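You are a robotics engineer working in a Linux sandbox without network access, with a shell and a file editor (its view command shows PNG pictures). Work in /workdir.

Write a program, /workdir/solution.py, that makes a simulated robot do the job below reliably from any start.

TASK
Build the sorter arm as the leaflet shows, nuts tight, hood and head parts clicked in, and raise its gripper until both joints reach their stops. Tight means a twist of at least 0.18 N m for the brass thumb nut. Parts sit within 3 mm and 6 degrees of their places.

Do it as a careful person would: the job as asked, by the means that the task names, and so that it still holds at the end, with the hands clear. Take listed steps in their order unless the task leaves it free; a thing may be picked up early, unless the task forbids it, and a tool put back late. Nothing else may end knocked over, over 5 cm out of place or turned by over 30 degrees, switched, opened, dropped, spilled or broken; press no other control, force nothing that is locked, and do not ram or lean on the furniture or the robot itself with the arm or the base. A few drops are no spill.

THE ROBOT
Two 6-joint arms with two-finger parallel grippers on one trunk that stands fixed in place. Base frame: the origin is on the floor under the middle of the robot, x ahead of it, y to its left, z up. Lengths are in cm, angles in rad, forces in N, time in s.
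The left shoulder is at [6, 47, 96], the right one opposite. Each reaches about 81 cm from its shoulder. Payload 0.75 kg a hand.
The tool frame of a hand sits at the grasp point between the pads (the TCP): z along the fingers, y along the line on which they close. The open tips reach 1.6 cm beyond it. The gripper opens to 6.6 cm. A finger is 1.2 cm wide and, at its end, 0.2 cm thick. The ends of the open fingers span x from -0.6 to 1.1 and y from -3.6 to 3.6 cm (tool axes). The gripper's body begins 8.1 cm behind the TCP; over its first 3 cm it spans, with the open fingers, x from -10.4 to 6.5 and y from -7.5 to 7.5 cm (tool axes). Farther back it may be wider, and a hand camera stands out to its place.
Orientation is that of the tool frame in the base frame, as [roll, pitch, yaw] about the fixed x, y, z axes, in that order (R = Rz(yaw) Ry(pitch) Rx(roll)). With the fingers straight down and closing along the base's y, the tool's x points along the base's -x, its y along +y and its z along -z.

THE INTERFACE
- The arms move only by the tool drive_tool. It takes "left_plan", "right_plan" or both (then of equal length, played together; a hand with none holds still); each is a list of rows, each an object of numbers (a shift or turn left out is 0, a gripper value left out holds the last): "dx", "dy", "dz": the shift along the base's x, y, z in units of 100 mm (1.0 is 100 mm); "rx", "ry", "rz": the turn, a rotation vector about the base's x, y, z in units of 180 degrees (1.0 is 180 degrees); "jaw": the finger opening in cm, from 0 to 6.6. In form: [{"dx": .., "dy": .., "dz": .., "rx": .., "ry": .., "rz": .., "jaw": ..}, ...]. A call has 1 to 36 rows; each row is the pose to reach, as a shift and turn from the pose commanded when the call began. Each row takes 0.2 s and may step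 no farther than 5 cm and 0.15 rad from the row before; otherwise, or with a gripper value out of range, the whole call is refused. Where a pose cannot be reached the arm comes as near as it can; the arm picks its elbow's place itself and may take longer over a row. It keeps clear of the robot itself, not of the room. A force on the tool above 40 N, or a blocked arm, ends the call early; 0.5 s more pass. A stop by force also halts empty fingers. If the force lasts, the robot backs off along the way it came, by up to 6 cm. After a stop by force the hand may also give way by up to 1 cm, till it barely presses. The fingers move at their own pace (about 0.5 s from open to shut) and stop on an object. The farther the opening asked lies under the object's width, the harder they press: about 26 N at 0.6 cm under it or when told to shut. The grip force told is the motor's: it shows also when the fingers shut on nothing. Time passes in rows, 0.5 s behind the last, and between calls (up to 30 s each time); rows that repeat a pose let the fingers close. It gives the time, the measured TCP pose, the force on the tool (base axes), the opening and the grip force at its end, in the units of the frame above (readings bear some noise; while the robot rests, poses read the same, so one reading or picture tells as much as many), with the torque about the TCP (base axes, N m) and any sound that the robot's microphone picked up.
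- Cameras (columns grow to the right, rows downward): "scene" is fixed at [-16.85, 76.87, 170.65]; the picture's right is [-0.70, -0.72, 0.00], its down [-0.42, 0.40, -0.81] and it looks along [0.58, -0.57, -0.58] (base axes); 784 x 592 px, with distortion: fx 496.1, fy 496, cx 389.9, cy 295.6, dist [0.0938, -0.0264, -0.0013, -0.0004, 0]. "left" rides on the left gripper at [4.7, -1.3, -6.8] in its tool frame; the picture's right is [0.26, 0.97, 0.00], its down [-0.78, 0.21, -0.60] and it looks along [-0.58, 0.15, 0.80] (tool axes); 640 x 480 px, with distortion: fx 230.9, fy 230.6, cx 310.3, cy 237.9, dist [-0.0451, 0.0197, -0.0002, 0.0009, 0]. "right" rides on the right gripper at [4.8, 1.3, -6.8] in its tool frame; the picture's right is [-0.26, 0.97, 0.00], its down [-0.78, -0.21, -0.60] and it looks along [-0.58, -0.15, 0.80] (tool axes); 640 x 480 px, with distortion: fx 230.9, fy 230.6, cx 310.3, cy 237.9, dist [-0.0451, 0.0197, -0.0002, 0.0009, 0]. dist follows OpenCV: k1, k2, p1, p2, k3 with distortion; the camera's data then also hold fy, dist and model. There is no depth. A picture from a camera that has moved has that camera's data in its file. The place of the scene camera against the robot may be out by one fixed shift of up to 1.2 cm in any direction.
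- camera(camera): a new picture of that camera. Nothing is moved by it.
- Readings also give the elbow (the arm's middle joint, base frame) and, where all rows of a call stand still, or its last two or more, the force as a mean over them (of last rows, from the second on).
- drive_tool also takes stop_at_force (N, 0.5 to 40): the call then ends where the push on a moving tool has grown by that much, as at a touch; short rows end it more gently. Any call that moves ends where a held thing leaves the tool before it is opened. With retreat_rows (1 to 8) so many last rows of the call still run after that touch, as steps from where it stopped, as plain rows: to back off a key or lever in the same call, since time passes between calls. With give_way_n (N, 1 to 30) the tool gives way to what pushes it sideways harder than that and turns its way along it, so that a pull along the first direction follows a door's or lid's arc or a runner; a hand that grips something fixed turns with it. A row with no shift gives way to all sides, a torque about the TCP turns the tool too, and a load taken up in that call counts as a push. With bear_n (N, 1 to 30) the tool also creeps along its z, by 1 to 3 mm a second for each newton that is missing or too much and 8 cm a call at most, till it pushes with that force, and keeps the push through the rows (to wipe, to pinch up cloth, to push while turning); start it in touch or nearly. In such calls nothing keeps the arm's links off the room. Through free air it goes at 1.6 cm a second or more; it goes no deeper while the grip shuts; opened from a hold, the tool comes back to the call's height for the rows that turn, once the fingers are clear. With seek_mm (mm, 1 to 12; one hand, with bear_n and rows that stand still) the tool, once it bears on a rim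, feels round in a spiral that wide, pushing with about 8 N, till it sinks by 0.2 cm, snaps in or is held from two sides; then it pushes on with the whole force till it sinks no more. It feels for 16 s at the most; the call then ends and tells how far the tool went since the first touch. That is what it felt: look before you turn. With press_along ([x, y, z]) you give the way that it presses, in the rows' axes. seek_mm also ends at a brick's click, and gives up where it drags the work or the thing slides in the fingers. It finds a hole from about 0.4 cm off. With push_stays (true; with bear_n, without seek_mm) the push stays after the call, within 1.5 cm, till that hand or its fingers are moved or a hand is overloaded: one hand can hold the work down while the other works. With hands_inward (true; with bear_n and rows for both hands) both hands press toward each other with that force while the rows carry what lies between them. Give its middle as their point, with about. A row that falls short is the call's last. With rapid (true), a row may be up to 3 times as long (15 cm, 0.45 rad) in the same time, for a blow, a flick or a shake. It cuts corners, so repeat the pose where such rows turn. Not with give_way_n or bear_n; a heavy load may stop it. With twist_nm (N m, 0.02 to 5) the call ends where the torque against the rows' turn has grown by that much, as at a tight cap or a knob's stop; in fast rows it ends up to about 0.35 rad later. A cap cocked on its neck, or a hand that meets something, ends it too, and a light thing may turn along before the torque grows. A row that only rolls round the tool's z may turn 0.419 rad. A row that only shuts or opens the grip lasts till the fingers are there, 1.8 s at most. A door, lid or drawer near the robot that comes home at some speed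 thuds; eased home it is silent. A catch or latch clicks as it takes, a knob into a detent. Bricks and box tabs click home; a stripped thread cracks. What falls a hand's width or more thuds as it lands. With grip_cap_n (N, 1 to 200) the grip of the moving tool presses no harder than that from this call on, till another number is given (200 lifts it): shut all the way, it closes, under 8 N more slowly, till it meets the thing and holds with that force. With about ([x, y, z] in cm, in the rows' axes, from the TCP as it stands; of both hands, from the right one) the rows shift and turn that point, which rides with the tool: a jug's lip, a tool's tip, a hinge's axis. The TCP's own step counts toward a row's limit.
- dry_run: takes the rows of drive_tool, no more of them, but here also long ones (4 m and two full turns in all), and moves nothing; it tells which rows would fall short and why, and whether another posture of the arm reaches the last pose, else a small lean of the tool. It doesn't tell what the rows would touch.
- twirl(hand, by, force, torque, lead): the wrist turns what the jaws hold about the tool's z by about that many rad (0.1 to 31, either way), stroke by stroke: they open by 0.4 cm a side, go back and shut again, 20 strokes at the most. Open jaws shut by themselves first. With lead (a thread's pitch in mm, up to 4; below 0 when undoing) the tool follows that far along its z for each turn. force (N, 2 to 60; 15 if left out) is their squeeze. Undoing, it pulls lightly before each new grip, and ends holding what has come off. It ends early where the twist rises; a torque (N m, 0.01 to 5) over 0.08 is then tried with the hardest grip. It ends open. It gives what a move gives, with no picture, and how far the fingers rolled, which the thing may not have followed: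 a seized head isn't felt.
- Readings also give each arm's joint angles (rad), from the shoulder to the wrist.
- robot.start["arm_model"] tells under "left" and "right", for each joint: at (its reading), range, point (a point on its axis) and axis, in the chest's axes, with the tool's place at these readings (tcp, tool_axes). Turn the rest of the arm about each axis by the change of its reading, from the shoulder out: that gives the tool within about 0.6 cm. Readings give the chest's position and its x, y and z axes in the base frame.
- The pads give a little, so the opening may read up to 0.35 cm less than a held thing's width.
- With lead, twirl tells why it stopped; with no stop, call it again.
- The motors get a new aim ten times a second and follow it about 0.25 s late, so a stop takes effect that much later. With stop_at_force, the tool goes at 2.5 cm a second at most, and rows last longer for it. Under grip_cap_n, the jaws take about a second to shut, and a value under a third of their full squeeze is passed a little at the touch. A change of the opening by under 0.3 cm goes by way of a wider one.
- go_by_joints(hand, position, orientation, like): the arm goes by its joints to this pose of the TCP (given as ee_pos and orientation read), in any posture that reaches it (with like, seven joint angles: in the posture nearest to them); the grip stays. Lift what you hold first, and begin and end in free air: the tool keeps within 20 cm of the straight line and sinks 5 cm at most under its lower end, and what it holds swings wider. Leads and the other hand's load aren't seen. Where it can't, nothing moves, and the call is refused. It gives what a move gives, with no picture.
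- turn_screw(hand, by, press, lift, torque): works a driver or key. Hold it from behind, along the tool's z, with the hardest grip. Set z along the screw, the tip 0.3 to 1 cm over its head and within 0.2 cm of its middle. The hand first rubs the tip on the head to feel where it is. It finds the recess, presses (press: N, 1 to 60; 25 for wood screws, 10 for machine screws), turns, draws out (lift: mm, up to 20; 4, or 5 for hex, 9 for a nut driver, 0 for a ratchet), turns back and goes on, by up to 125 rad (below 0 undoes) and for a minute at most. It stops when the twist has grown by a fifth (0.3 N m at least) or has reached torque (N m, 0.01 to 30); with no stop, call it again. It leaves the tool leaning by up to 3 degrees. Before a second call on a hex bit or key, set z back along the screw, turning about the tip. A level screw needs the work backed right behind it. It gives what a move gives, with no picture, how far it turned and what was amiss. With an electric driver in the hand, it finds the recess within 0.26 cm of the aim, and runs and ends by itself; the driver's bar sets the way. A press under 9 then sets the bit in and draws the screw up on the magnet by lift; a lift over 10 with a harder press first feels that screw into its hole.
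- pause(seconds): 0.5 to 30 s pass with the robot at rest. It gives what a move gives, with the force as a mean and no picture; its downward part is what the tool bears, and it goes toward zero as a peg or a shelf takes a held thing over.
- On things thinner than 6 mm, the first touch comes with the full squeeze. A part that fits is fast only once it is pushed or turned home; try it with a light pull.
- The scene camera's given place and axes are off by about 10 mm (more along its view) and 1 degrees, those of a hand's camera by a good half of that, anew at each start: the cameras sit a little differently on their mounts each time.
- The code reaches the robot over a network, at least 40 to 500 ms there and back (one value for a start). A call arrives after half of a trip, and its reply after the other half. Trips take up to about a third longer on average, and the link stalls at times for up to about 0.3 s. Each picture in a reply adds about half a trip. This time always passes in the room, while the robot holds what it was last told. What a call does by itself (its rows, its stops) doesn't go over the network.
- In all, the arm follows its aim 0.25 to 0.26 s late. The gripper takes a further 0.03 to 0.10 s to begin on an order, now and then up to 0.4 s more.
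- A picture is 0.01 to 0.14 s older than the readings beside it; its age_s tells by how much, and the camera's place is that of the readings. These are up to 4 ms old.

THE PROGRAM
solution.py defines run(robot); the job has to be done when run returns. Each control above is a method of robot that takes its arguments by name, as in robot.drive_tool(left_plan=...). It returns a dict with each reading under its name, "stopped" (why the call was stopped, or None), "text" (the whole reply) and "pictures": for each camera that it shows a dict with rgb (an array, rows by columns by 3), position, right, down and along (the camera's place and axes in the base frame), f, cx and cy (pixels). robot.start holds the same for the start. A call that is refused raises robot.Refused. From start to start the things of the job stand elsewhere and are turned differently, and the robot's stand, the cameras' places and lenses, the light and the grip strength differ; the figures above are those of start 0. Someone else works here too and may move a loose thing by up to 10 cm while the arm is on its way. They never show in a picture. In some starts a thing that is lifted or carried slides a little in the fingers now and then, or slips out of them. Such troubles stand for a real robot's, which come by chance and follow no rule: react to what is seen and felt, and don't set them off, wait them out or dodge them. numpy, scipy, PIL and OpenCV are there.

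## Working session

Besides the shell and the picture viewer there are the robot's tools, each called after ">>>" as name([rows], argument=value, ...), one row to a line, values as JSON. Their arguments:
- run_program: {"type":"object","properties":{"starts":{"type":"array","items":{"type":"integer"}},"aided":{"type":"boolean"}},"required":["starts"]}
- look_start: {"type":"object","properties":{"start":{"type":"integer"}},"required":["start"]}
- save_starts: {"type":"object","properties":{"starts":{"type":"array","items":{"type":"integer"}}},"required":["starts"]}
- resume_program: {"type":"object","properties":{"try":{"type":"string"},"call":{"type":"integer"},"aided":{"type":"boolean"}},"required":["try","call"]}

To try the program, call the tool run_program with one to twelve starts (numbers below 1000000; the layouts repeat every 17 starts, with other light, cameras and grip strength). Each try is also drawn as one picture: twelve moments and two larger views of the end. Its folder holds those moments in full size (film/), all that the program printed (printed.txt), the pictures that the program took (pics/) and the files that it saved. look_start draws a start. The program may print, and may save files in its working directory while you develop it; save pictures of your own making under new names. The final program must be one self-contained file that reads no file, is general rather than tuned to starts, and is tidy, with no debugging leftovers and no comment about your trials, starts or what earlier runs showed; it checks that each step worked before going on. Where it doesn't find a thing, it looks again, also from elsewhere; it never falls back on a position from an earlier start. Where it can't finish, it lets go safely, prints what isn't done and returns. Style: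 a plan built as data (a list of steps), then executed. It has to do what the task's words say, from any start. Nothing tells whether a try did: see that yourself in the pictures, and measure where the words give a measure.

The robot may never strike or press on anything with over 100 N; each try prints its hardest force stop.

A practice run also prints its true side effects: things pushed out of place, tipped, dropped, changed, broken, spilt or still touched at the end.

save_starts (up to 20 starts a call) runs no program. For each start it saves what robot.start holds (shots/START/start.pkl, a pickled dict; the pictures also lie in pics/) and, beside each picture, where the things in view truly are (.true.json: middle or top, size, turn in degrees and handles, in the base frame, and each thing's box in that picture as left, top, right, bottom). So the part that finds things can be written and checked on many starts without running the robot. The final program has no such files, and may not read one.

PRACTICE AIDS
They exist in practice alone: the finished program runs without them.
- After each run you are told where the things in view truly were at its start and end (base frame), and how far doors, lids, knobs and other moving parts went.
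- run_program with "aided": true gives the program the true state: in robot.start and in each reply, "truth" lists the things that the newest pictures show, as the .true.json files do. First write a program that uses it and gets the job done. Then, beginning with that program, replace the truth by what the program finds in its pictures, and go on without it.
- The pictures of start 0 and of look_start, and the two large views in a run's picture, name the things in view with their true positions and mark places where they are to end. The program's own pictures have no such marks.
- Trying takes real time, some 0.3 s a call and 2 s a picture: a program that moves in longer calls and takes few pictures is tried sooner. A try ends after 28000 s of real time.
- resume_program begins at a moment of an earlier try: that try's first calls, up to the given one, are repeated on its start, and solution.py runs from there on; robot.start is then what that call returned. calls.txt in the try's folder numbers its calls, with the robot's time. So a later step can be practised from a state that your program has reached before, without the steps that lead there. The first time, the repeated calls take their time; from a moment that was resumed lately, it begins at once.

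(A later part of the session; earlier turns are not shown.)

>>> run_program(starts=[512,513,514,515,516,517,520,521,525,526,527,528])

```text
start 512: the program ran to its end; ended at 1342 s after 672 calls; force stops 0; side effects: none; picture: runs/039_start512/film.png
truly, at the start (base frame, cm): sorter arm base middle [43.3, -3.5, 81.4], turned -90.0 degrees; large servo middle [43.3, 35.5, 76.6], turned 2.0 degrees; servo strap middle [49.1, 34.5, 76.5], turned -90.0 degrees; large servo middle [40.9, 25.5, 76.6], turned 90.0 degrees; servo strap middle [54.1, 34.5, 76.5], turned -90.0 degrees; turret servo middle [51.7, -60.4, 78.0], turned -117.0 degrees; servo board middle [52.0, -31.3, 77.0], turned -90.0 degrees; battery pack middle [44.7, -34.4, 76.4], turned 123.0 degrees; brass thumb nut middle [33.4, 31.8, 75.7], turned 96.0 degrees; brass thumb nut middle [34.6, 40.5, 75.7], turned 136.0 degrees; board hood middle [52.3, -40.5, 76.9], turned -90.0 degrees; wrist servo middle [41.7, -56.8, 76.6], turned -42.0 degrees; wrist camera middle [55.0, -48.8, 77.6], turned 149.0 degrees; claw gripper middle [48.5, -48.5, 76.5], turned -178.0 degrees; upper arm middle [44.3, 0.7, 89.7], turned to -0.0 degrees (shut 0.0, open 30.0); forearm middle [44.3, -11.3, 87.8], turned to -0.0 degrees (shut 0.0, open 25.0)
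truly, at the end (base frame, cm): sorter arm base middle [43.3, -3.4, 81.4], turned -90.0 degrees; large servo middle [49.1, 5.4, 83.5], turned 90.0 degrees; servo strap middle [38.5, 5.3, 85.1], turned 90.0 degrees; large servo middle [39.5, 5.3, 83.5], turned -90.0 degrees; servo strap middle [50.0, 5.4, 85.1], turned -90.0 degrees; turret servo middle [43.2, 11.9, 80.1], turned -90.0 degrees; servo board middle [37.3, -5.7, 78.8], turned -90.0 degrees; battery pack middle [37.3, -15.2, 78.1], turned -90.0 degrees; brass thumb nut middle [50.0, 10.6, 86.1], turned -157.0 degrees; brass thumb nut middle [38.4, 10.5, 86.1], turned -147.0 degrees; board hood middle [37.3, -5.7, 78.6], turned -90.0 degrees; wrist servo middle [44.3, -10.8, 101.2], turned -90.0 degrees; wrist camera middle [44.3, -12.0, 103.9], turned -90.0 degrees; claw gripper middle [44.3, -15.7, 107.4], turned -89.0 degrees; cream head tray middle [46.5, -39.5, 75.6], turned -90.0 degrees; forearm middle [44.3, -8.2, 99.8], turned to 25.0 degrees (shut 0.0, open 25.0)
truly, parts that move: upper arm turns from 0 (shut) to 30 (open) degrees: -0 at the start, -0 to 30 on the way, 30 at the end; forearm turns from 0 (shut) to 25 (open) degrees: -0 at the start, -0 to 25 on the way, 25 at the end; controller power button slides from 0 (shut) to 2 (open) mm: -0 at the start, -0 to -0 on the way, -0 at the end
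The sorter arm is built and raised.

start 513: the program ran to its end; ended at 1592 s after 876 calls; force stops 0; side effects: none; picture: runs/039_start513/film.png
truly, at the start (base frame, cm): sorter arm base middle [46.5, 6.1, 81.4], turned -90.0 degrees; large servo middle [41.2, 48.2, 76.6], turned -92.0 degrees; servo strap middle [48.5, 45.8, 76.5], turned -92.0 degrees; large servo middle [40.4, 39.7, 76.6], turned -81.0 degrees; servo strap middle [53.5, 45.6, 76.5], turned -92.0 degrees; turret servo middle [41.5, -20.0, 78.4], turned -90.0 degrees; servo board middle [49.1, -20.3, 76.9], turned -70.0 degrees; battery pack middle [39.9, -28.5, 76.4], turned -90.0 degrees; brass thumb nut middle [32.2, 24.6, 75.7], turned -44.0 degrees; brass thumb nut middle [54.1, 31.8, 76.1], turned -86.0 degrees; board hood middle [49.0, -35.9, 76.9], turned 173.0 degrees; wrist servo middle [33.6, 11.6, 76.6], turned 148.0 degrees; wrist camera middle [38.4, -36.3, 77.6], turned 29.0 degrees; claw gripper middle [47.6, -47.5, 76.1], turned 170.0 degrees; forearm middle [47.5, -1.8, 87.8], turned to -0.0 degrees (shut 0.0, open 25.0); upper arm middle [47.5, 10.2, 89.7], turned to -0.0 degrees (shut 0.0, open 30.0)
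truly, at the end (base frame, cm): sorter arm base middle [46.4, 6.1, 81.4], turned -90.0 degrees; large servo middle [52.2, 14.9, 83.5], turned 91.0 degrees; servo strap middle [53.2, 14.9, 85.1], turned 90.0 degrees; large servo middle [42.7, 14.8, 83.5], turned -90.0 degrees; servo strap middle [41.6, 14.8, 85.1], turned 90.0 degrees; turret servo middle [46.4, 21.4, 80.1], turned -90.0 degrees; servo board middle [40.5, 3.9, 78.8], turned -90.0 degrees; battery pack middle [40.5, -5.7, 78.1], turned -90.0 degrees; brass thumb nut middle [41.6, 20.0, 86.1], turned 79.0 degrees; brass thumb nut middle [53.2, 20.1, 86.1], turned -4.0 degrees; board hood middle [40.5, 3.8, 78.6], turned -90.0 degrees; wrist servo middle [47.5, -1.3, 101.2], turned -90.0 degrees; wrist camera middle [47.5, -2.4, 103.9], turned -89.0 degrees; claw gripper middle [47.5, -6.2, 107.4], turned -90.0 degrees; grey servo tray middle [45.8, 41.8, 75.6], turned -92.0 degrees; upper arm middle [47.4, 12.8, 91.5], turned to 30.0 degrees (shut 0.0, open 30.0)
truly, parts that move: forearm turns from 0 (shut) to 25 (open) degrees: -0 at the start, -0 to 25 on the way, 25 at the end; upper arm turns from 0 (shut) to 30 (open) degrees: -0 at the start, -0 to 30 on the way, 30 at the end; controller power button slides from 0 (shut) to 2 (open) mm: -0 at the start, -0 to -0 on the way, -0 at the end
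large servo 2 in its cradle: the large servo slipped out of the fingers
servo board on its pins: the servo board lies tilted
The sorter arm is built and raised.

start 514: the program ran to its end; ended at 1960 s after 1078 calls; force stops 0; side effects: none; picture: runs/039_start514/film.png
truly, at the start (base frame, cm): sorter arm base middle [41.5, 6.0, 81.4], turned -90.0 degrees; large servo middle [35.8, 49.3, 76.6], turned -90.0 degrees; servo strap middle [43.2, 47.1, 76.5], turned -90.0 degrees; large servo middle [34.2, 38.1, 76.6], turned 87.0 degrees; turret servo middle [33.3, -20.4, 78.4], turned -176.0 degrees; servo board middle [45.4, -17.6, 76.9], turned 141.0 degrees; battery pack middle [39.7, -29.7, 76.4], turned -90.0 degrees; brass thumb nut middle [48.6, 31.3, 76.2], turned 84.0 degrees; board hood middle [39.6, -49.1, 76.5], turned -48.0 degrees; wrist servo middle [45.6, -37.8, 77.0], turned -130.0 degrees; wrist camera middle [47.0, -46.0, 77.2], turned 105.0 degrees; claw gripper middle [45.6, -30.2, 76.5], turned -96.0 degrees; forearm middle [42.5, -1.8, 87.8], turned to -0.0 degrees (shut 0.0, open 25.0); upper arm middle [42.5, 10.2, 89.7], turned to -0.0 degrees (shut 0.0, open 30.0); cream head tray middle [41.5, -29.5, 75.6], turned -90.0 degrees; cross screwdriver middle [56.5, -15.0, 76.5], turned -82.0 degrees
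truly, at the end (base frame, cm): sorter arm base middle [41.3, 6.2, 81.4], turned -89.0 degrees; servo strap middle [36.3, 14.8, 85.1], turned -89.0 degrees; large servo middle [37.5, 14.8, 83.5], turned -89.0 degrees; servo board middle [35.4, 3.9, 78.8], turned -89.0 degrees; battery pack middle [35.4, -5.7, 78.1], turned -89.0 degrees; board hood middle [35.3, 3.8, 78.6], turned -90.0 degrees; grey servo tray middle [41.6, 41.4, 75.6], turned -95.0 degrees; upper arm middle [42.2, 12.9, 91.5], turned to 30.0 degrees (shut 0.0, open 30.0); cream head tray middle [41.5, -29.5, 75.6], turned -90.0 degrees; forearm middle [42.3, 1.4, 99.8], turned to 25.0 degrees (shut 0.0, open 25.0); yellow bolt middle [56.5, -29.0, 76.8], turned -78.0 degrees; yellow nut middle [56.5, -29.0, 76.4], turned -78.0 degrees
truly, parts that move: forearm turns from 0 (shut) to 25 (open) degrees: -0 at the start, -0 to 25 on the way, 25 at the end; upper arm turns from 0 (shut) to 30 (open) degrees: -0 at the start, -0 to 30 on the way, 30 at the end; controller power button slides from 0 (shut) to 2 (open) mm: -0 at the start, -0 to -0 on the way, -0 at the end
thumb nut 2 on its stud: the thumb nut is not where it was
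thumb nut 2 on its stud: it lies the other way round
The sorter arm is built and raised.

start 515: the program ran to its end; ended at 1591 s after 903 calls; force stops 0; side effects: none; picture: runs/039_start515/film.png
truly, at the start (base frame, cm): sorter arm base middle [51.5, 1.0, 81.4], turned -90.0 degrees; large servo middle [43.9, 43.9, 76.6], turned 150.0 degrees; servo strap middle [53.0, 41.6, 76.5], turned -91.0 degrees; large servo middle [44.8, 32.6, 76.6], turned 89.0 degrees; servo strap middle [58.0, 41.5, 76.5], turned -91.0 degrees; turret servo middle [45.2, -30.1, 78.4], turned 11.0 degrees; servo board middle [55.5, -25.4, 77.0], turned 148.0 degrees; battery pack middle [43.7, -54.3, 76.0], turned -20.0 degrees; brass thumb nut middle [46.6, 26.0, 76.2], turned -34.0 degrees; brass thumb nut middle [38.8, 18.3, 75.7], turned 110.0 degrees; board hood middle [54.1, -34.5, 76.9], turned 116.0 degrees; wrist servo middle [39.4, -25.5, 76.6], turned -84.0 degrees; wrist camera middle [42.7, -43.0, 77.6], turned -109.0 degrees; claw gripper middle [44.4, -37.6, 76.5], turned 178.0 degrees; upper arm middle [52.5, 5.2, 89.7], turned to -0.0 degrees (shut 0.0, open 30.0); forearm middle [52.5, -6.8, 87.8], turned to -0.0 degrees (shut 0.0, open 25.0)
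truly, at the end (base frame, cm): sorter arm base middle [51.4, 1.1, 81.4], turned -90.0 degrees; large servo middle [57.0, 10.0, 83.5], turned 91.0 degrees; servo strap middle [46.6, 9.8, 85.1], turned 91.0 degrees; large servo middle [47.5, 9.9, 83.5], turned -89.0 degrees; servo strap middle [58.1, 9.9, 85.1], turned -90.0 degrees; turret servo middle [51.3, 16.4, 80.1], turned -90.0 degrees; servo board middle [45.4, -1.1, 78.8], turned -89.0 degrees; battery pack middle [45.5, -10.7, 78.1], turned 91.0 degrees; brass thumb nut middle [46.5, 15.0, 86.1], turned 66.0 degrees; brass thumb nut middle [58.1, 15.1, 86.1], turned 94.0 degrees; board hood middle [45.4, -1.2, 78.6], turned -90.0 degrees; wrist servo middle [52.4, -6.3, 101.2], turned -89.0 degrees; wrist camera middle [52.5, -7.4, 103.9], turned -89.0 degrees; claw gripper middle [52.5, -11.2, 107.4], turned -89.0 degrees; grey servo tray middle [50.4, 37.6, 75.6], turned -90.0 degrees; cream head tray middle [51.5, -34.5, 75.6], turned -90.0 degrees
truly, parts that move: upper arm turns from 0 (shut) to 30 (open) degrees: -0 at the start, -0 to 30 on the way, 30 at the end; forearm turns from 0 (shut) to 25 (open) degrees: -0 at the start, -0 to 25 on the way, 25 at the end; controller power button slides from 0 (shut) to 2 (open) mm: -0 at the start, -0 to -0 on the way, -0 at the end
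thumb nut 1 on its stud: the thumb nut is not where it was
The sorter arm is built and raised.

start 516: the program ran to its end; ended at 2293 s after 1117 calls; force stops 0; side effects: none; picture: runs/039_start516/film.png
truly, at the start (base frame, cm): sorter arm base middle [41.5, 11.1, 81.4], turned -90.0 degrees; large servo middle [36.7, 50.3, 76.6], turned -91.0 degrees; servo strap middle [44.0, 48.0, 76.5], turned -91.0 degrees; large servo middle [38.5, 36.1, 76.6], turned 10.0 degrees; servo strap middle [49.0, 47.9, 76.5], turned -91.0 degrees; turret servo middle [38.9, -15.6, 78.4], turned -178.0 degrees; servo board middle [32.5, -35.9, 76.6], turned -88.0 degrees; battery pack middle [34.2, -23.6, 76.4], turned -91.0 degrees; brass thumb nut middle [42.4, 58.0, 75.9], turned -31.0 degrees; brass thumb nut middle [36.3, 43.4, 76.1], turned 148.0 degrees; board hood middle [46.5, -25.8, 76.9], turned -91.0 degrees; wrist servo middle [33.2, -15.0, 77.0], turned 47.0 degrees; wrist camera middle [37.2, -44.3, 77.2], turned -132.0 degrees; claw gripper middle [52.7, -41.6, 76.1], turned 38.0 degrees; upper arm middle [42.5, 15.2, 89.7], turned to -0.0 degrees (shut 0.0, open 30.0); forearm middle [42.5, 3.2, 87.8], turned to -0.0 degrees (shut 0.0, open 25.0)
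truly, at the end (base frame, cm): sorter arm base middle [41.3, 11.1, 81.4], turned -89.0 degrees; large servo middle [47.0, 19.9, 83.5], turned 91.0 degrees; servo strap middle [48.1, 20.0, 85.1], turned -89.0 degrees; large servo middle [37.5, 19.8, 83.5], turned -89.0 degrees; servo strap middle [36.5, 19.8, 85.1], turned -90.0 degrees; turret servo middle [41.2, 26.4, 80.1], turned -89.0 degrees; servo board middle [35.4, 8.8, 78.8], turned -90.0 degrees; battery pack middle [35.4, -0.7, 78.1], turned -89.0 degrees; brass thumb nut middle [36.4, 25.0, 86.1], turned -67.0 degrees; brass thumb nut middle [48.0, 25.2, 86.1], turned -107.0 degrees; board hood middle [35.4, 8.8, 78.6], turned 90.0 degrees; wrist servo middle [42.4, 3.7, 101.2], turned -88.0 degrees; wrist camera middle [42.4, 2.6, 103.9], turned -89.0 degrees; claw gripper middle [42.5, -1.2, 107.4], turned -89.0 degrees; upper arm middle [42.3, 17.8, 91.5], turned to 30.0 degrees (shut 0.0, open 30.0); grey servo tray middle [41.3, 44.0, 75.6], turned -91.0 degrees
truly, parts that move: upper arm turns from 0 (shut) to 30 (open) degrees: -0 at the start, -0 to 30 on the way, 30 at the end; forearm turns from 0 (shut) to 25 (open) degrees: -0 at the start, -0 to 25 on the way, 25 at the end; controller power button slides from 0 (shut) to 2 (open) mm: -0 at the start, -0 to -0 on the way, -0 at the end
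thumb nut 1 on its stud: the thumb nut lies tilted
hood in its place: the hood is not where it was
hood in its place: the hood slipped out of the fingers
The sorter arm is built and raised.

start 517: the program ran to its end; ended at 1417 s after 738 calls; force stops 0; side effects: none; picture: runs/039_start517/film.png
truly, at the start (base frame, cm): sorter arm base middle [41.5, 6.0, 81.4], turned -90.0 degrees; large servo middle [34.3, 49.0, 76.6], turned -121.0 degrees; servo strap middle [43.6, 47.8, 76.5], turned -95.0 degrees; large servo middle [34.5, 39.6, 76.6], turned 85.0 degrees; servo strap middle [48.5, 47.3, 76.5], turned -95.0 degrees; turret servo middle [38.3, -20.0, 78.4], turned -10.0 degrees; servo board middle [41.6, -44.3, 75.8], turned 7.0 degrees; battery pack middle [34.6, -28.1, 76.4], turned -89.0 degrees; brass thumb nut middle [39.9, 37.8, 76.1], turned 83.0 degrees; brass thumb nut middle [47.1, 31.9, 76.2], turned 105.0 degrees; board hood middle [46.6, -27.2, 76.9], turned 48.0 degrees; wrist servo middle [49.9, -18.9, 77.0], turned -179.0 degrees; wrist camera middle [48.2, -50.5, 77.2], turned 165.0 degrees; claw gripper middle [36.3, -37.2, 76.5], turned 151.0 degrees; upper arm middle [42.5, 10.2, 89.7], turned to -0.0 degrees (shut 0.0, open 30.0); forearm middle [42.5, -1.8, 87.8], turned to -0.0 degrees (shut 0.0, open 25.0)
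truly, at the end (base frame, cm): sorter arm base middle [41.4, 6.1, 81.4], turned -90.0 degrees; large servo middle [37.5, 14.8, 83.5], turned -89.0 degrees; servo strap middle [36.5, 14.7, 85.1], turned -90.0 degrees; large servo middle [47.2, 14.9, 83.5], turned 90.0 degrees; servo strap middle [48.1, 14.8, 85.1], turned -90.0 degrees; turret servo middle [41.3, 21.4, 80.1], turned -90.0 degrees; servo board middle [35.4, 3.8, 78.8], turned -90.0 degrees; battery pack middle [35.5, -5.7, 78.1], turned -90.0 degrees; brass thumb nut middle [36.5, 20.0, 86.1], turned 114.0 degrees; brass thumb nut middle [48.1, 20.1, 86.1], turned -15.0 degrees; board hood middle [35.4, 3.8, 78.6], turned 90.0 degrees; wrist servo middle [42.4, -1.3, 101.2], turned -90.0 degrees; wrist camera middle [42.4, -2.4, 103.9], turned -90.0 degrees; claw gripper middle [42.5, -6.2, 107.4], turned -89.0 degrees; grey servo tray middle [40.8, 43.4, 75.6], turned -96.0 degrees; upper arm middle [42.3, 12.8, 91.5], turned to 30.0 degrees (shut 0.0, open 30.0)
truly, parts that move: upper arm turns from 0 (shut) to 30 (open) degrees: -0 at the start, -0 to 30 on the way, 30 at the end; forearm turns from 0 (shut) to 25 (open) degrees: -0 at the start, -0 to 25 on the way, 25 at the end; controller power button slides from 0 (shut) to 2 (open) mm: -0 at the start, -0 to -0 on the way, -0 at the end
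thumb nut 1 on its stud: the nut does not take the thread
thumb nut 2 on its stud: the thumb nut is not where it was
The sorter arm is built and raised.

start 520: the program ran to its end; ended at 1349 s after 686 calls; force stops 0; side effects: none; picture: runs/039_start520/film.png
truly, at the start (base frame, cm): sorter arm base middle [46.5, 6.0, 81.4], turned -90.0 degrees; large servo middle [40.0, 46.3, 76.6], turned -88.0 degrees; servo strap middle [47.4, 44.4, 76.5], turned -88.0 degrees; large servo middle [38.4, 33.1, 76.6], turned 145.0 degrees; servo strap middle [52.4, 44.5, 76.5], turned -88.0 degrees; turret servo middle [49.7, -28.6, 78.4], turned 118.0 degrees; servo board middle [52.0, -21.3, 77.0], turned -90.0 degrees; battery pack middle [39.9, -28.5, 76.4], turned -90.0 degrees; brass thumb nut middle [46.8, 32.4, 76.1], turned -88.0 degrees; brass thumb nut middle [53.4, 30.8, 76.1], turned -134.0 degrees; board hood middle [43.2, -38.1, 76.9], turned 31.0 degrees; wrist servo middle [33.7, -37.0, 76.6], turned 3.0 degrees; wrist camera middle [33.2, -29.5, 77.2], turned -171.0 degrees; claw gripper middle [55.3, -49.0, 76.1], turned -29.0 degrees; forearm middle [47.5, -1.8, 87.8], turned to -0.0 degrees (shut 0.0, open 25.0); upper arm middle [47.5, 10.2, 89.7], turned to -0.0 degrees (shut 0.0, open 30.0)
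truly, at the end (base frame, cm): sorter arm base middle [46.4, 6.1, 81.4], turned -90.0 degrees; large servo middle [52.2, 14.8, 83.5], turned 90.0 degrees; servo strap middle [41.6, 14.8, 85.1], turned 90.0 degrees; large servo middle [42.5, 14.8, 83.5], turned -90.0 degrees; servo board middle [40.4, 3.9, 78.8], turned -90.0 degrees; battery pack middle [40.4, -5.6, 78.1], turned -90.0 degrees; board hood middle [40.4, 3.8, 78.6], turned -90.0 degrees; wrist camera middle [47.5, -2.4, 103.9], turned -90.0 degrees; claw gripper middle [47.5, -6.2, 107.4], turned -89.0 degrees; grey servo tray middle [45.0, 40.3, 75.6], turned -88.0 degrees; upper arm middle [47.4, 12.8, 91.5], turned to 30.0 degrees (shut 0.0, open 30.0); cream head tray middle [46.5, -29.5, 75.6], turned -90.0 degrees; forearm middle [47.4, 1.4, 99.8], turned to 25.0 degrees (shut 0.0, open 25.0)
truly, parts that move: forearm turns from 0 (shut) to 25 (open) degrees: -0 at the start, -0 to 25 on the way, 25 at the end; upper arm turns from 0 (shut) to 30 (open) degrees: -0 at the start, -0 to 30 on the way, 30 at the end; controller power button slides from 0 (shut) to 2 (open) mm: -0 at the start, -0 to -0 on the way, -0 at the end
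The sorter arm is built and raised.

start 521: the program ran to its end; ended at 702 s after 165 calls; force stops 0; side effects: none; picture: runs/039_start521/film.png
truly, at the start (base frame, cm): sorter arm base middle [51.5, 1.1, 81.4], turned -90.0 degrees; large servo middle [46.7, 41.7, 76.6], turned -90.0 degrees; servo strap middle [54.1, 39.5, 76.5], turned -90.0 degrees; large servo middle [45.9, 32.0, 76.6], turned 166.0 degrees; servo strap middle [59.1, 39.5, 76.5], turned -90.0 degrees; turret servo middle [47.5, -21.8, 78.4], turned -90.0 degrees; servo board middle [56.5, -24.0, 77.0], turned -91.0 degrees; battery pack middle [44.3, -31.0, 76.4], turned -91.0 degrees; brass thumb nut middle [53.1, 27.5, 76.1], turned -90.0 degrees; brass thumb nut middle [49.4, 53.8, 75.7], turned 68.0 degrees; board hood middle [49.7, -55.6, 76.5], turned -102.0 degrees; wrist servo middle [55.3, -34.0, 77.0], turned 104.0 degrees; wrist camera middle [56.9, -50.9, 77.2], turned 104.0 degrees; upper arm middle [52.5, 5.2, 89.7], turned to -0.0 degrees (shut 0.0, open 30.0); forearm middle [52.5, -6.8, 87.8], turned to -0.0 degrees (shut 0.0, open 25.0); grey servo tray middle [51.5, 35.5, 75.6], turned -90.0 degrees
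truly, at the end (base frame, cm): sorter arm base middle [51.5, 1.1, 81.4], turned -90.0 degrees; large servo middle [46.7, 41.7, 76.6], turned -90.0 degrees; servo strap middle [54.1, 39.5, 76.5], turned -90.0 degrees; large servo middle [45.9, 32.0, 76.6], turned 166.0 degrees; servo strap middle [59.1, 39.5, 76.5], turned -90.0 degrees; turret servo middle [52.2, -3.3, 78.2], turned -17.0 degrees; servo board middle [56.5, -24.0, 77.0], turned -91.0 degrees; battery pack middle [44.3, -31.0, 76.4], turned -91.0 degrees; brass thumb nut middle [53.1, 27.5, 76.1], turned -90.0 degrees; brass thumb nut middle [49.4, 53.8, 75.7], turned 68.0 degrees; board hood middle [49.7, -55.6, 76.5], turned -102.0 degrees; wrist servo middle [55.3, -34.0, 77.0], turned 104.0 degrees; wrist camera middle [56.9, -50.9, 77.2], turned 104.0 degrees; claw gripper middle [48.0, -40.1, 76.5], turned -91.0 degrees; grey servo tray middle [51.5, 35.5, 75.6], turned -90.0 degrees; cream head tray middle [50.9, -32.1, 75.6], turned -91.0 degrees
truly, parts that move: upper arm turns from 0 (shut) to 30 (open) degrees: -0 at the start, -0 to -0 on the way, -0 at the end; forearm turns from 0 (shut) to 25 (open) degrees: -0 at the start, -0 to -0 on the way, -0 at the end; controller power button slides from 0 (shut) to 2 (open) mm: -0 at the start, -0 to -0 on the way, -0 at the end
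turret servo in its pocket: the turret servo slipped out of the fingers
turret servo in its pocket: stopped in row 1 (left hand): the held thing left the tool; the commanded pose is now the measured one
turret servo in its pocket: the turret servo lies where no hand can take it
turret servo in its pocket: the turret servo lies where no hand can take it
turret servo in its pocket: the turret servo lies where no hand can take it
turret servo in its pocket: the turret servo lies where no hand can take it
turret servo in its pocket: the turret servo lies where no hand can take it
turret servo in its pocket: the turret servo lies where no hand can take it
turret servo in its pocket: the turret servo lies where no hand can take it
turret servo in its pocket: the turret servo lies where no hand can take it
turret servo in its pocket: the turret servo lies where no hand can take it
turret servo in its pocket: the turret servo lies where no hand can take it
Not done: turret servo in its pocket, battery in its bay, large servo 1 in its cradle, large servo 2 in its cradle, strap 1 on its posts, strap 2 on its posts, thumb nut 1 on its stud, thumb nut 1 tight, thumb nut 2 on its stud, thumb nut 2 tight, servo board on its pins, hood in its place, hood clicked in, wrist servo in its place, wrist servo clicked in, wrist camera in its place, wrist camera clicked in, claw in its place, claw clicked in, arm raised to its stops

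start 525: the program ran to its end; ended at 1616 s after 817 calls; force stops 0; side effects: none; picture: runs/039_start525/film.png
truly, at the start (base frame, cm): sorter arm base middle [35.4, 5.2, 81.4], turned 83.0 degrees; large servo middle [32.0, 41.6, 76.6], turned -112.0 degrees; servo strap middle [38.3, 43.6, 76.5], turned -89.0 degrees; large servo middle [28.5, 29.9, 76.6], turned 83.0 degrees; servo strap middle [43.3, 43.7, 76.5], turned -89.0 degrees; turret servo middle [35.4, -20.6, 78.4], turned -146.0 degrees; servo board middle [43.7, -20.3, 77.0], turned -52.0 degrees; battery pack middle [28.6, -48.0, 76.0], turned -33.0 degrees; brass thumb nut middle [33.7, 53.7, 75.9], turned -99.0 degrees; brass thumb nut middle [44.5, 29.7, 76.1], turned 41.0 degrees; board hood middle [42.3, -30.5, 76.9], turned -90.0 degrees; wrist servo middle [29.1, -23.2, 77.0], turned 134.0 degrees; wrist camera middle [35.9, -27.7, 77.6], turned -21.0 degrees; claw gripper middle [41.9, -45.0, 76.1], turned 14.0 degrees; upper arm middle [33.9, 1.2, 89.7], turned to -0.0 degrees (shut 0.0, open 30.0); forearm middle [35.4, 13.1, 87.8], turned to -0.0 degrees (shut 0.0, open 25.0)
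truly, at the end (base frame, cm): sorter arm base middle [35.1, 5.2, 81.4], turned 82.0 degrees; large servo middle [37.7, -4.0, 83.5], turned 82.0 degrees; servo strap middle [38.7, -4.2, 85.1], turned 82.0 degrees; large servo middle [28.2, -2.7, 83.5], turned -98.0 degrees; servo strap middle [27.2, -2.5, 85.1], turned -98.0 degrees; turret servo middle [33.0, -9.9, 80.1], turned 82.0 degrees; servo board middle [41.3, 6.6, 78.8], turned 83.0 degrees; battery pack middle [42.7, 16.1, 78.1], turned 82.0 degrees; brass thumb nut middle [37.9, -9.3, 86.1], turned -87.0 degrees; brass thumb nut middle [26.4, -7.7, 86.1], turned 79.0 degrees; board hood middle [41.4, 6.6, 78.6], turned 82.0 degrees; wrist servo middle [35.1, 12.7, 101.2], turned 82.0 degrees; wrist camera middle [35.3, 13.8, 103.9], turned 81.0 degrees; claw gripper middle [35.8, 17.5, 107.4], turned 82.0 degrees; forearm middle [34.8, 10.1, 99.8], turned to 25.0 degrees (shut 0.0, open 25.0); grey servo tray middle [35.8, 39.5, 75.6], turned -89.0 degrees
truly, parts that move: upper arm turns from 0 (shut) to 30 (open) degrees: -0 at the start, -0 to 30 on the way, 30 at the end; forearm turns from 0 (shut) to 25 (open) degrees: -0 at the start, -0 to 25 on the way, 25 at the end; controller power button slides from 0 (shut) to 2 (open) mm: -0 at the start, -0 to -0 on the way, -0 at the end
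thumb nut 1 on its stud: the thumb nut lies tilted
The sorter arm is built and raised.

start 526: the program ran to its end; ended at 1178 s after 646 calls; force stops 0; side effects: none; picture: runs/039_start526/film.png
truly, at the start (base frame, cm): sorter arm base middle [36.5, 6.0, 81.4], turned -90.0 degrees; large servo middle [39.4, 32.8, 76.6], turned -12.0 degrees; servo strap middle [39.1, 44.5, 76.5], turned -90.0 degrees; large servo middle [30.9, 35.5, 76.6], turned 90.0 degrees; servo strap middle [44.1, 44.5, 76.5], turned -90.0 degrees; turret servo middle [31.6, -18.6, 78.4], turned -114.0 degrees; servo board middle [43.8, -18.6, 76.9], turned 0.0 degrees; battery pack middle [29.9, -28.5, 76.4], turned -90.0 degrees; brass thumb nut middle [30.0, 56.2, 75.7], turned 150.0 degrees; brass thumb nut middle [23.5, 44.1, 75.7], turned 134.0 degrees; board hood middle [38.4, -31.7, 76.9], turned 52.0 degrees; wrist servo middle [24.8, -15.9, 76.6], turned -26.0 degrees; wrist camera middle [39.5, -50.4, 77.2], turned 111.0 degrees; claw gripper middle [29.7, -42.4, 76.5], turned -108.0 degrees; forearm middle [37.5, -1.8, 87.8], turned to -0.0 degrees (shut 0.0, open 25.0); upper arm middle [37.5, 10.2, 89.7], turned to -0.0 degrees (shut 0.0, open 30.0)
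truly, at the end (base frame, cm): sorter arm base middle [36.2, 6.2, 81.4], turned -89.0 degrees; large servo middle [32.4, 14.9, 83.5], turned -89.0 degrees; servo strap middle [42.9, 15.0, 85.1], turned 91.0 degrees; large servo middle [41.8, 15.0, 83.5], turned 91.0 degrees; servo strap middle [31.3, 15.0, 85.1], turned 91.0 degrees; turret servo middle [35.9, 21.5, 80.1], turned -90.0 degrees; servo board middle [30.3, 3.9, 78.8], turned -89.0 degrees; battery pack middle [30.4, -5.7, 78.1], turned -89.0 degrees; brass thumb nut middle [42.8, 20.3, 86.1], turned -162.0 degrees; brass thumb nut middle [31.2, 20.1, 86.1], turned -157.0 degrees; board hood middle [30.2, 3.9, 78.6], turned -90.0 degrees; wrist servo middle [37.3, -1.2, 101.2], turned -89.0 degrees; wrist camera middle [37.3, -2.3, 103.9], turned -90.0 degrees; claw gripper middle [37.4, -6.1, 107.4], turned -89.0 degrees; grey servo tray middle [36.5, 40.5, 75.6], turned -90.0 degrees; upper arm middle [37.1, 12.9, 91.5], turned to 30.0 degrees (shut 0.0, open 30.0)
truly, parts that move: forearm turns from 0 (shut) to 25 (open) degrees: -0 at the start, -0 to 25 on the way, 25 at the end; upper arm turns from 0 (shut) to 30 (open) degrees: -0 at the start, -0 to 30 on the way, 30 at the end; controller power button slides from 0 (shut) to 2 (open) mm: -0 at the start, -0 to -0 on the way, -0 at the end
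wrist camera in its place: it lies the other way round
The sorter arm is built and raised.

start 527: the program ran to its end; ended at 1289 s after 774 calls; force stops 0; side effects: none; picture: runs/039_start527/film.png
truly, at the start (base frame, cm): sorter arm base middle [51.5, 11.0, 81.4], turned -90.0 degrees; large servo middle [45.1, 55.1, 76.6], turned 104.0 degrees; large servo middle [45.8, 37.2, 76.6], turned 84.0 degrees; servo strap middle [59.1, 49.5, 76.5], turned -90.0 degrees; turret servo middle [46.5, -15.0, 78.4], turned -90.0 degrees; servo board middle [58.9, -39.1, 76.5], turned 91.0 degrees; battery pack middle [47.6, -21.9, 76.4], turned 89.0 degrees; brass thumb nut middle [54.2, 36.1, 76.1], turned -117.0 degrees; board hood middle [57.3, -25.5, 76.9], turned -90.0 degrees; wrist servo middle [43.1, -42.4, 76.6], turned -125.0 degrees; wrist camera middle [53.3, -33.0, 77.6], turned -11.0 degrees; claw gripper middle [44.5, -34.0, 76.5], turned -95.0 degrees; upper arm middle [52.5, 15.2, 89.7], turned to -0.0 degrees (shut 0.0, open 30.0); forearm middle [52.5, 3.2, 87.8], turned to -0.0 degrees (shut 0.0, open 25.0); cream head tray middle [51.5, -24.5, 75.6], turned -90.0 degrees
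truly, at the end (base frame, cm): sorter arm base middle [51.3, 11.1, 81.4], turned -89.0 degrees; large servo middle [57.1, 19.9, 83.5], turned 91.0 degrees; servo strap middle [58.0, 19.9, 85.1], turned -89.0 degrees; large servo middle [47.5, 19.8, 83.5], turned -89.0 degrees; servo strap middle [46.4, 19.8, 85.1], turned -89.0 degrees; servo board middle [45.4, 8.7, 78.8], turned -89.0 degrees; battery pack middle [45.5, -0.7, 78.1], turned 91.0 degrees; board hood middle [45.4, 8.8, 78.6], turned -89.0 degrees; upper arm middle [52.2, 17.8, 91.5], turned to 30.0 degrees (shut 0.0, open 30.0); grey servo tray middle [51.5, 45.5, 75.6], turned -90.0 degrees; forearm middle [52.4, 6.4, 99.8], turned to 25.0 degrees (shut 0.0, open 25.0); cream head tray middle [51.5, -24.5, 75.6], turned -90.0 degrees
truly, parts that move: upper arm turns from 0 (shut) to 30 (open) degrees: -0 at the start, -0 to 30 on the way, 30 at the end; forearm turns from 0 (shut) to 25 (open) degrees: -0 at the start, -0 to 25 on the way, 25 at the end; controller power button slides from 0 (shut) to 2 (open) mm: -0 at the start, -0 to -0 on the way, -0 at the end
battery in its bay: the battery does not sit in its place
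battery in its bay: the fingers did not close on the battery
battery in its bay: the battery lies tilted
battery in its bay: the fingers did not close on the battery
servo board on its pins: the servo board lies tilted
The sorter arm is built and raised.

start 528: the program ran to its end; ended at 1705 s after 1057 calls; force stops 0; side effects: none; picture: runs/039_start528/film.png
truly, at the start (base frame, cm): sorter arm base middle [51.5, 6.0, 81.4], turned -90.0 degrees; large servo middle [47.1, 48.5, 76.6], turned -32.0 degrees; servo strap middle [53.7, 44.5, 76.5], turned -90.0 degrees; large servo middle [45.5, 35.5, 76.6], turned 90.0 degrees; servo strap middle [58.7, 44.5, 76.5], turned -90.0 degrees; turret servo middle [46.5, -20.0, 78.4], turned -90.0 degrees; servo board middle [57.0, -21.3, 77.0], turned -90.0 degrees; battery pack middle [48.4, -28.1, 76.4], turned 53.0 degrees; brass thumb nut middle [58.3, 34.2, 76.1], turned 162.0 degrees; brass thumb nut middle [54.4, 54.5, 75.9], turned 22.0 degrees; board hood middle [57.3, -30.5, 76.9], turned -90.0 degrees; wrist servo middle [38.9, -31.7, 76.6], turned 146.0 degrees; wrist camera middle [48.9, -46.4, 77.2], turned -101.0 degrees; claw gripper middle [48.7, -37.6, 76.5], turned -90.0 degrees; upper arm middle [52.5, 10.2, 89.7], turned to -0.0 degrees (shut 0.0, open 30.0); forearm middle [52.5, -1.8, 87.8], turned to -0.0 degrees (shut 0.0, open 25.0)
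truly, at the end (base frame, cm): sorter arm base middle [51.2, 6.2, 81.4], turned -89.0 degrees; large servo middle [56.8, 15.1, 83.5], turned 91.0 degrees; servo strap middle [57.9, 15.1, 85.1], turned -89.0 degrees; large servo middle [47.3, 14.9, 83.5], turned -89.0 degrees; servo strap middle [46.3, 14.8, 85.1], turned 91.0 degrees; turret servo middle [50.9, 21.5, 80.1], turned -89.0 degrees; servo board middle [45.3, 3.9, 78.8], turned -89.0 degrees; battery pack middle [45.4, -5.6, 78.1], turned 91.0 degrees; brass thumb nut middle [57.7, 20.3, 86.1], turned 148.0 degrees; brass thumb nut middle [46.1, 20.1, 86.1], turned -2.0 degrees; board hood middle [45.2, 3.9, 78.6], turned -90.0 degrees; wrist servo middle [52.3, -1.1, 101.2], turned -88.0 degrees; wrist camera middle [52.4, -2.3, 103.9], turned -89.0 degrees; claw gripper middle [52.4, -6.1, 107.4], turned -89.0 degrees; grey servo tray middle [51.1, 40.5, 75.6], turned -90.0 degrees; upper arm middle [52.0, 12.9, 91.5], turned to 30.0 degrees (shut 0.0, open 30.0)
truly, parts that move: upper arm turns from 0 (shut) to 30 (open) degrees: -0 at the start, -0 to 30 on the way, 30 at the end; forearm turns from 0 (shut) to 25 (open) degrees: -0 at the start, -0 to 25 on the way, 25 at the end; controller power button slides from 0 (shut) to 2 (open) mm: -0 at the start, -0 to -0 on the way, -0 at the end
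thumb nut 1 on its stud: the thumb nut lies tilted
The sorter arm is built and raised.
```

```bash
cd /workdir && cp solution.py final_039.py && rm -rf src_bak11 && cp -r src src_bak11 && ls runs/039_start521/film && ls runs/039_start521/pics | grep png | sort -n | tr '\n' ' '; python - <<'E'
from PIL import Image
print(Image.open('runs/039_start521/film.png').size)
E
```

```text
00_0s.png
01_30s.png
02_48s.png
03_72s.png
04_121s.png
05_156s.png
06_187s.png
07_259s.png
08_328s.png
09_437s.png
10_565s.png
11_702s.png
000_left.png 000_right.png 000_scene.png 004_left.png 008_right.png 011_right.png 016_left.png 017_right.png 021_left.png 024_left.png 027_left.png 030_left.png 033_left.png 037_right.png 040_right.png 043_right.png 046_right.png 049_right.png 053_right.png 056_right.png 061_right.png 064_right.png 067_right.png 071_right.png 075_right.png 086_left.png 088_left.png 090_left.png 094_left.png 097_left.png 100_left.png 102_left.png 104_left.png 107_left.png 109_left.png 113_right.png 115_right.png 118_right.png 119_left.png 121_right.png 123_right.png 125_right.png 128_right.png 129_left.png 131_right.png 133_right.png 135_right.png 138_right.png 139_left.png 141_right.png 143_right.png 145_right.png 147_right.png 148_left.png 150_right.png 152_right.png 154_right.png 156_right.png 157_left.png 159_right.png 161_right.png 163_right.png 165_right.png 166_left.png 168_right.png 170_right.png 172_right.png 174_right.png 175_left.png 177_right.png 179_right.png 181_right.png 183_right.png 184_left.png 186_right.png 188_right.png 190_right.png 192_right.png 193_left.png 195_right.png 197_right.png 199_right.png 201_right.png (1280, 1000)
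```

View /workdir/runs/039_start521/film.png

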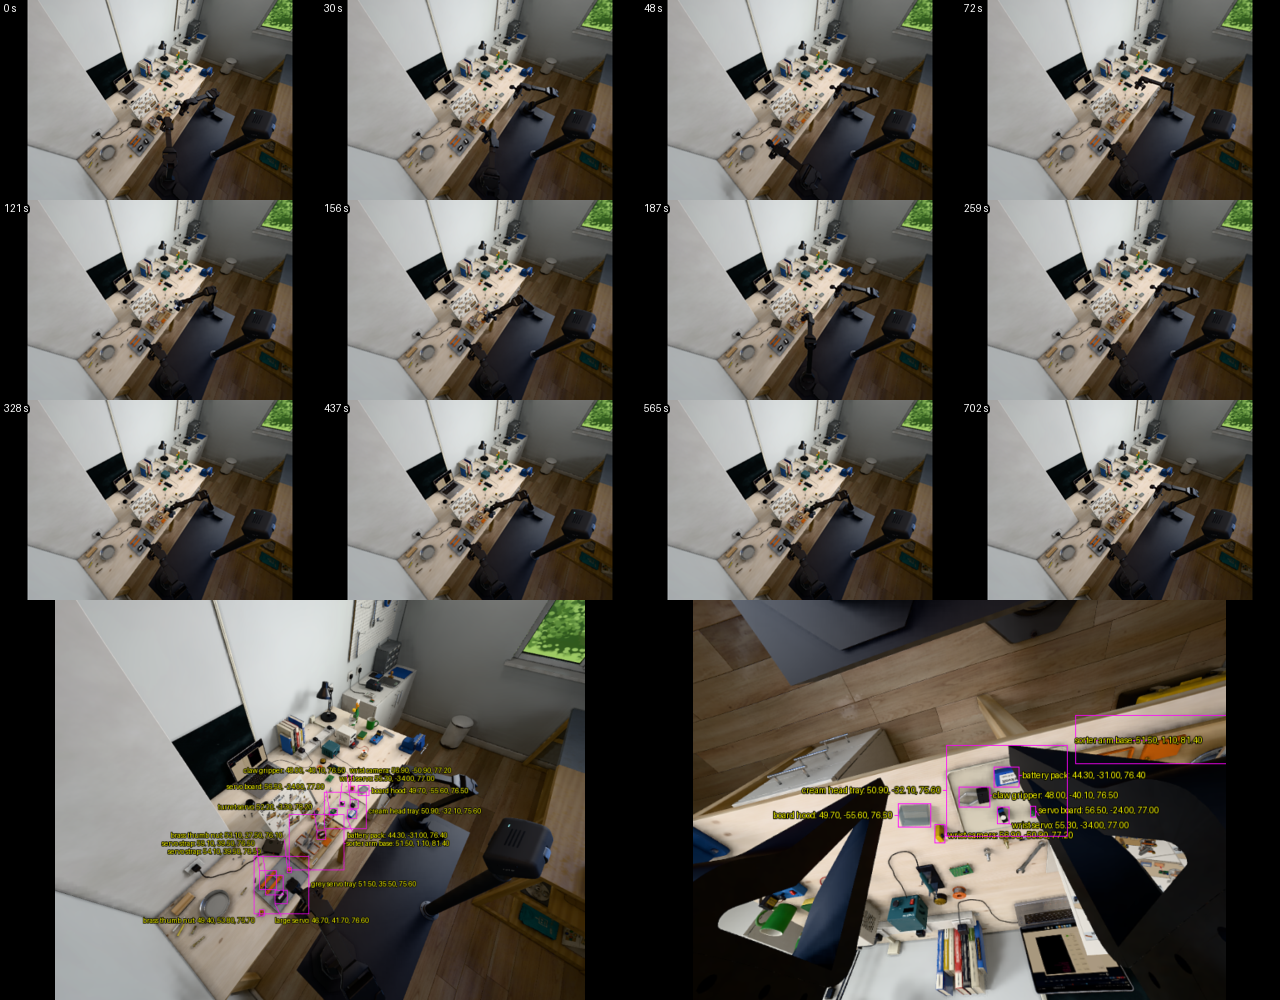

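```bash
cd /workdir && python - <<'E'
import cv2,numpy as np
def tile(run,names,cols,size=(480,360)):
    ims=[]
    for n in names:
        im=cv2.resize(cv2.imread(f'runs/{run}/pics/{n}.png')[::-1,::-1],size,interpolation=cv2.INTER_AREA); cv2.putText(im,n,(4,16),0,0.55,(0,255,255),2); ims.append(im)
    return np.vstack([np.hstack(ims[i:i+cols]) for i in range(0,len(ims),cols)])
cv2.imwrite('v/a.png',tile('039_start521',['067_right','075_right','086_left','097_left','102_left','104_left','107_left','109_left','121_right'],3))
E
sed -n '55,100p' runs/039_start521/calls.txt | awk '{printf "%s:%s ",$1,substr($4,1,1)}'; sed -n '195,244p' src/c_models.py
```

```text
55:d 56:d 57:c 58:g 59:d 60:d 61:d 62:d 63:d 64:d 65:c 66:d 67:c 68:d 69:c 70:d 71:d 72:c 73:d 74:g 75:c 76:d 77:c 78:d 79:c 80:d 81:c 82:d 83:c 84:d 85:c 86:d 87:d 88:c 89:d 90:c 91:d 92:c 93:c 94:c 95:d 96:c 97:d 98:c 99:d 100:c 
def opposite_falls(heading, tilt, *pinches):
    return [Posture(heading + turn, tilt, pinches) for turn in (0, 180)]


KINDS = {kind.name: kind for kind in (
    Kind('battery', BLUE, 2, [Grip((90,), 3.36, ((0, 0, 1.0),))]),
    Kind('turret servo', BLACK, 1, [Grip((0,), 1.98, ((0, -0.5, 2.0),)), Grip((90,), 5.4, ((0, 0, 1.6),)),
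                                    Grip((0, 45, 90, 135), 1.44, ((0, 1.0, 5.15),), cost=4.0, play=0.85)],
         falls=[*opposite_falls(0, 89, (5.4, (0, 0, 2.6), 0.2), (1.44, (0, 1.0, 5.55), 0.95)),
                *opposite_falls(90, 76, (1.98, (0, 0, 1.9), 0.2))]),
    Kind('large servo', BLACK, 1, [Grip((0,), 4.98, ((0, -0.3, 1.4), (0, -1.0, 1.4), (0, -1.6, 1.4)))], number=2),
    Kind('strap', ORANGE, 2, [Grip((90,), 1.78, ((0, 0, 0.08),), lean=30)], number=2),
    Kind('thumb nut', BRASS, 36, [Grip((0, 30, 60, 90, 120, 150), 2.54, ((0, 0, 0.45),), lean=15)], number=2,
         falls=[Posture(0, tilt, ((2.54, (0, 0, 0.85), 0.2),)) for tilt in (90, 180)], waist=0.85),
    Kind('servo board', GREEN, 1, [Grip((0,), 1.8, ((0, 0, 0.5),)), Grip((90,), 1.58, ((0, 0, 0.5),))]),
    Kind('hood', GLASS, 2, [Grip((90,), 4.8, tuple((x, 0, 2.0) for x in (0, -2.0, 2.0, -2.7, 2.7)))]),
    Kind('wrist servo', BLACK, 1, [Grip((0,), 1.5, ((0, 0, 1.2),)), Grip((90,), 3.6, ((0, 0, 1.4),), cost=1.0)],
         falls=opposite_falls(0, 90, (3.6, (0, 0, 1.9), 0.2)) + opposite_falls(90, 81, (1.5, (0, 0, 1.4), 0.2))),
    Kind('wrist camera', YELLOW, 1, [Grip((90,), 2.56, ((0, 0, 2.4),))],
         falls=[*(Posture(heading, tilt, ((2.56, (0, 0, 2.2), 0.2),)) for heading, tilt in ((0, 90), (180, 80), (0, 180))),
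                *opposite_falls(90, 90, (1.34, (0, 0, 1.2), 0.55))], waist=2.22),
    Kind('claw', BLACK, 1, [Grip((90,), 3.08, ((0, 0, 0.9),))]))}


@dataclass(frozen=True)
class Seat:
    """A part's place on the base. It meets its guides at the height entry, and is safely between them below sunk."""
    kind: str
    place: tuple
    entry: float
    sunk: float
    yaw: float = 0.0
    threaded: bool = False
    clicks: bool = False

    @property
    def frame(self):
        return pose(self.place, rot_z(self.yaw * DEG))


BATTERY_BAY = Seat('battery', (11.76, FRONT_Y, BOARD_TOP), 0.81, 0.4)
TURRET_POCKET = Seat('turret servo', (-15.35, 0, BOARD_TOP), 1.9, 0.7)
CRADLES = [Seat('large servo', (TURRET_X, ARM_Y + s * 5.25, DECK_TOP), 1.22, 0.4, 90 + s * 90) for s in (1, -1)]
STRAP_POSTS = [Seat('strap', (TURRET_X, ARM_Y + s * POST_Y, POST_TOP), 1.25, 0.45) for s in (1, -1)]
STUDS = [Seat('thumb nut', (TURRET_X - POST_X, ARM_Y + s * POST_Y, POST_TOP + 0.6), 0.65, 0.8, threaded=True) for s in (1, -1)]
BOARD_PINS = Seat('servo board', (PAD_X, FRONT_Y, 2.4), 0.47, 0.25)
HOOD_PAD = Seat('hood', (PAD_X, FRONT_Y, BOARD_TOP), 2.5, 0.3, clicks=True)
HEAD_POCKETS = [Seat(kind, (x, ARM_Y, HEAD_TOP), 0.68, 0.35, clicks=True)
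                for kind, x in (('wrist servo', 10.6), ('wrist camera', 13.21), ('claw', 16.23))]
```

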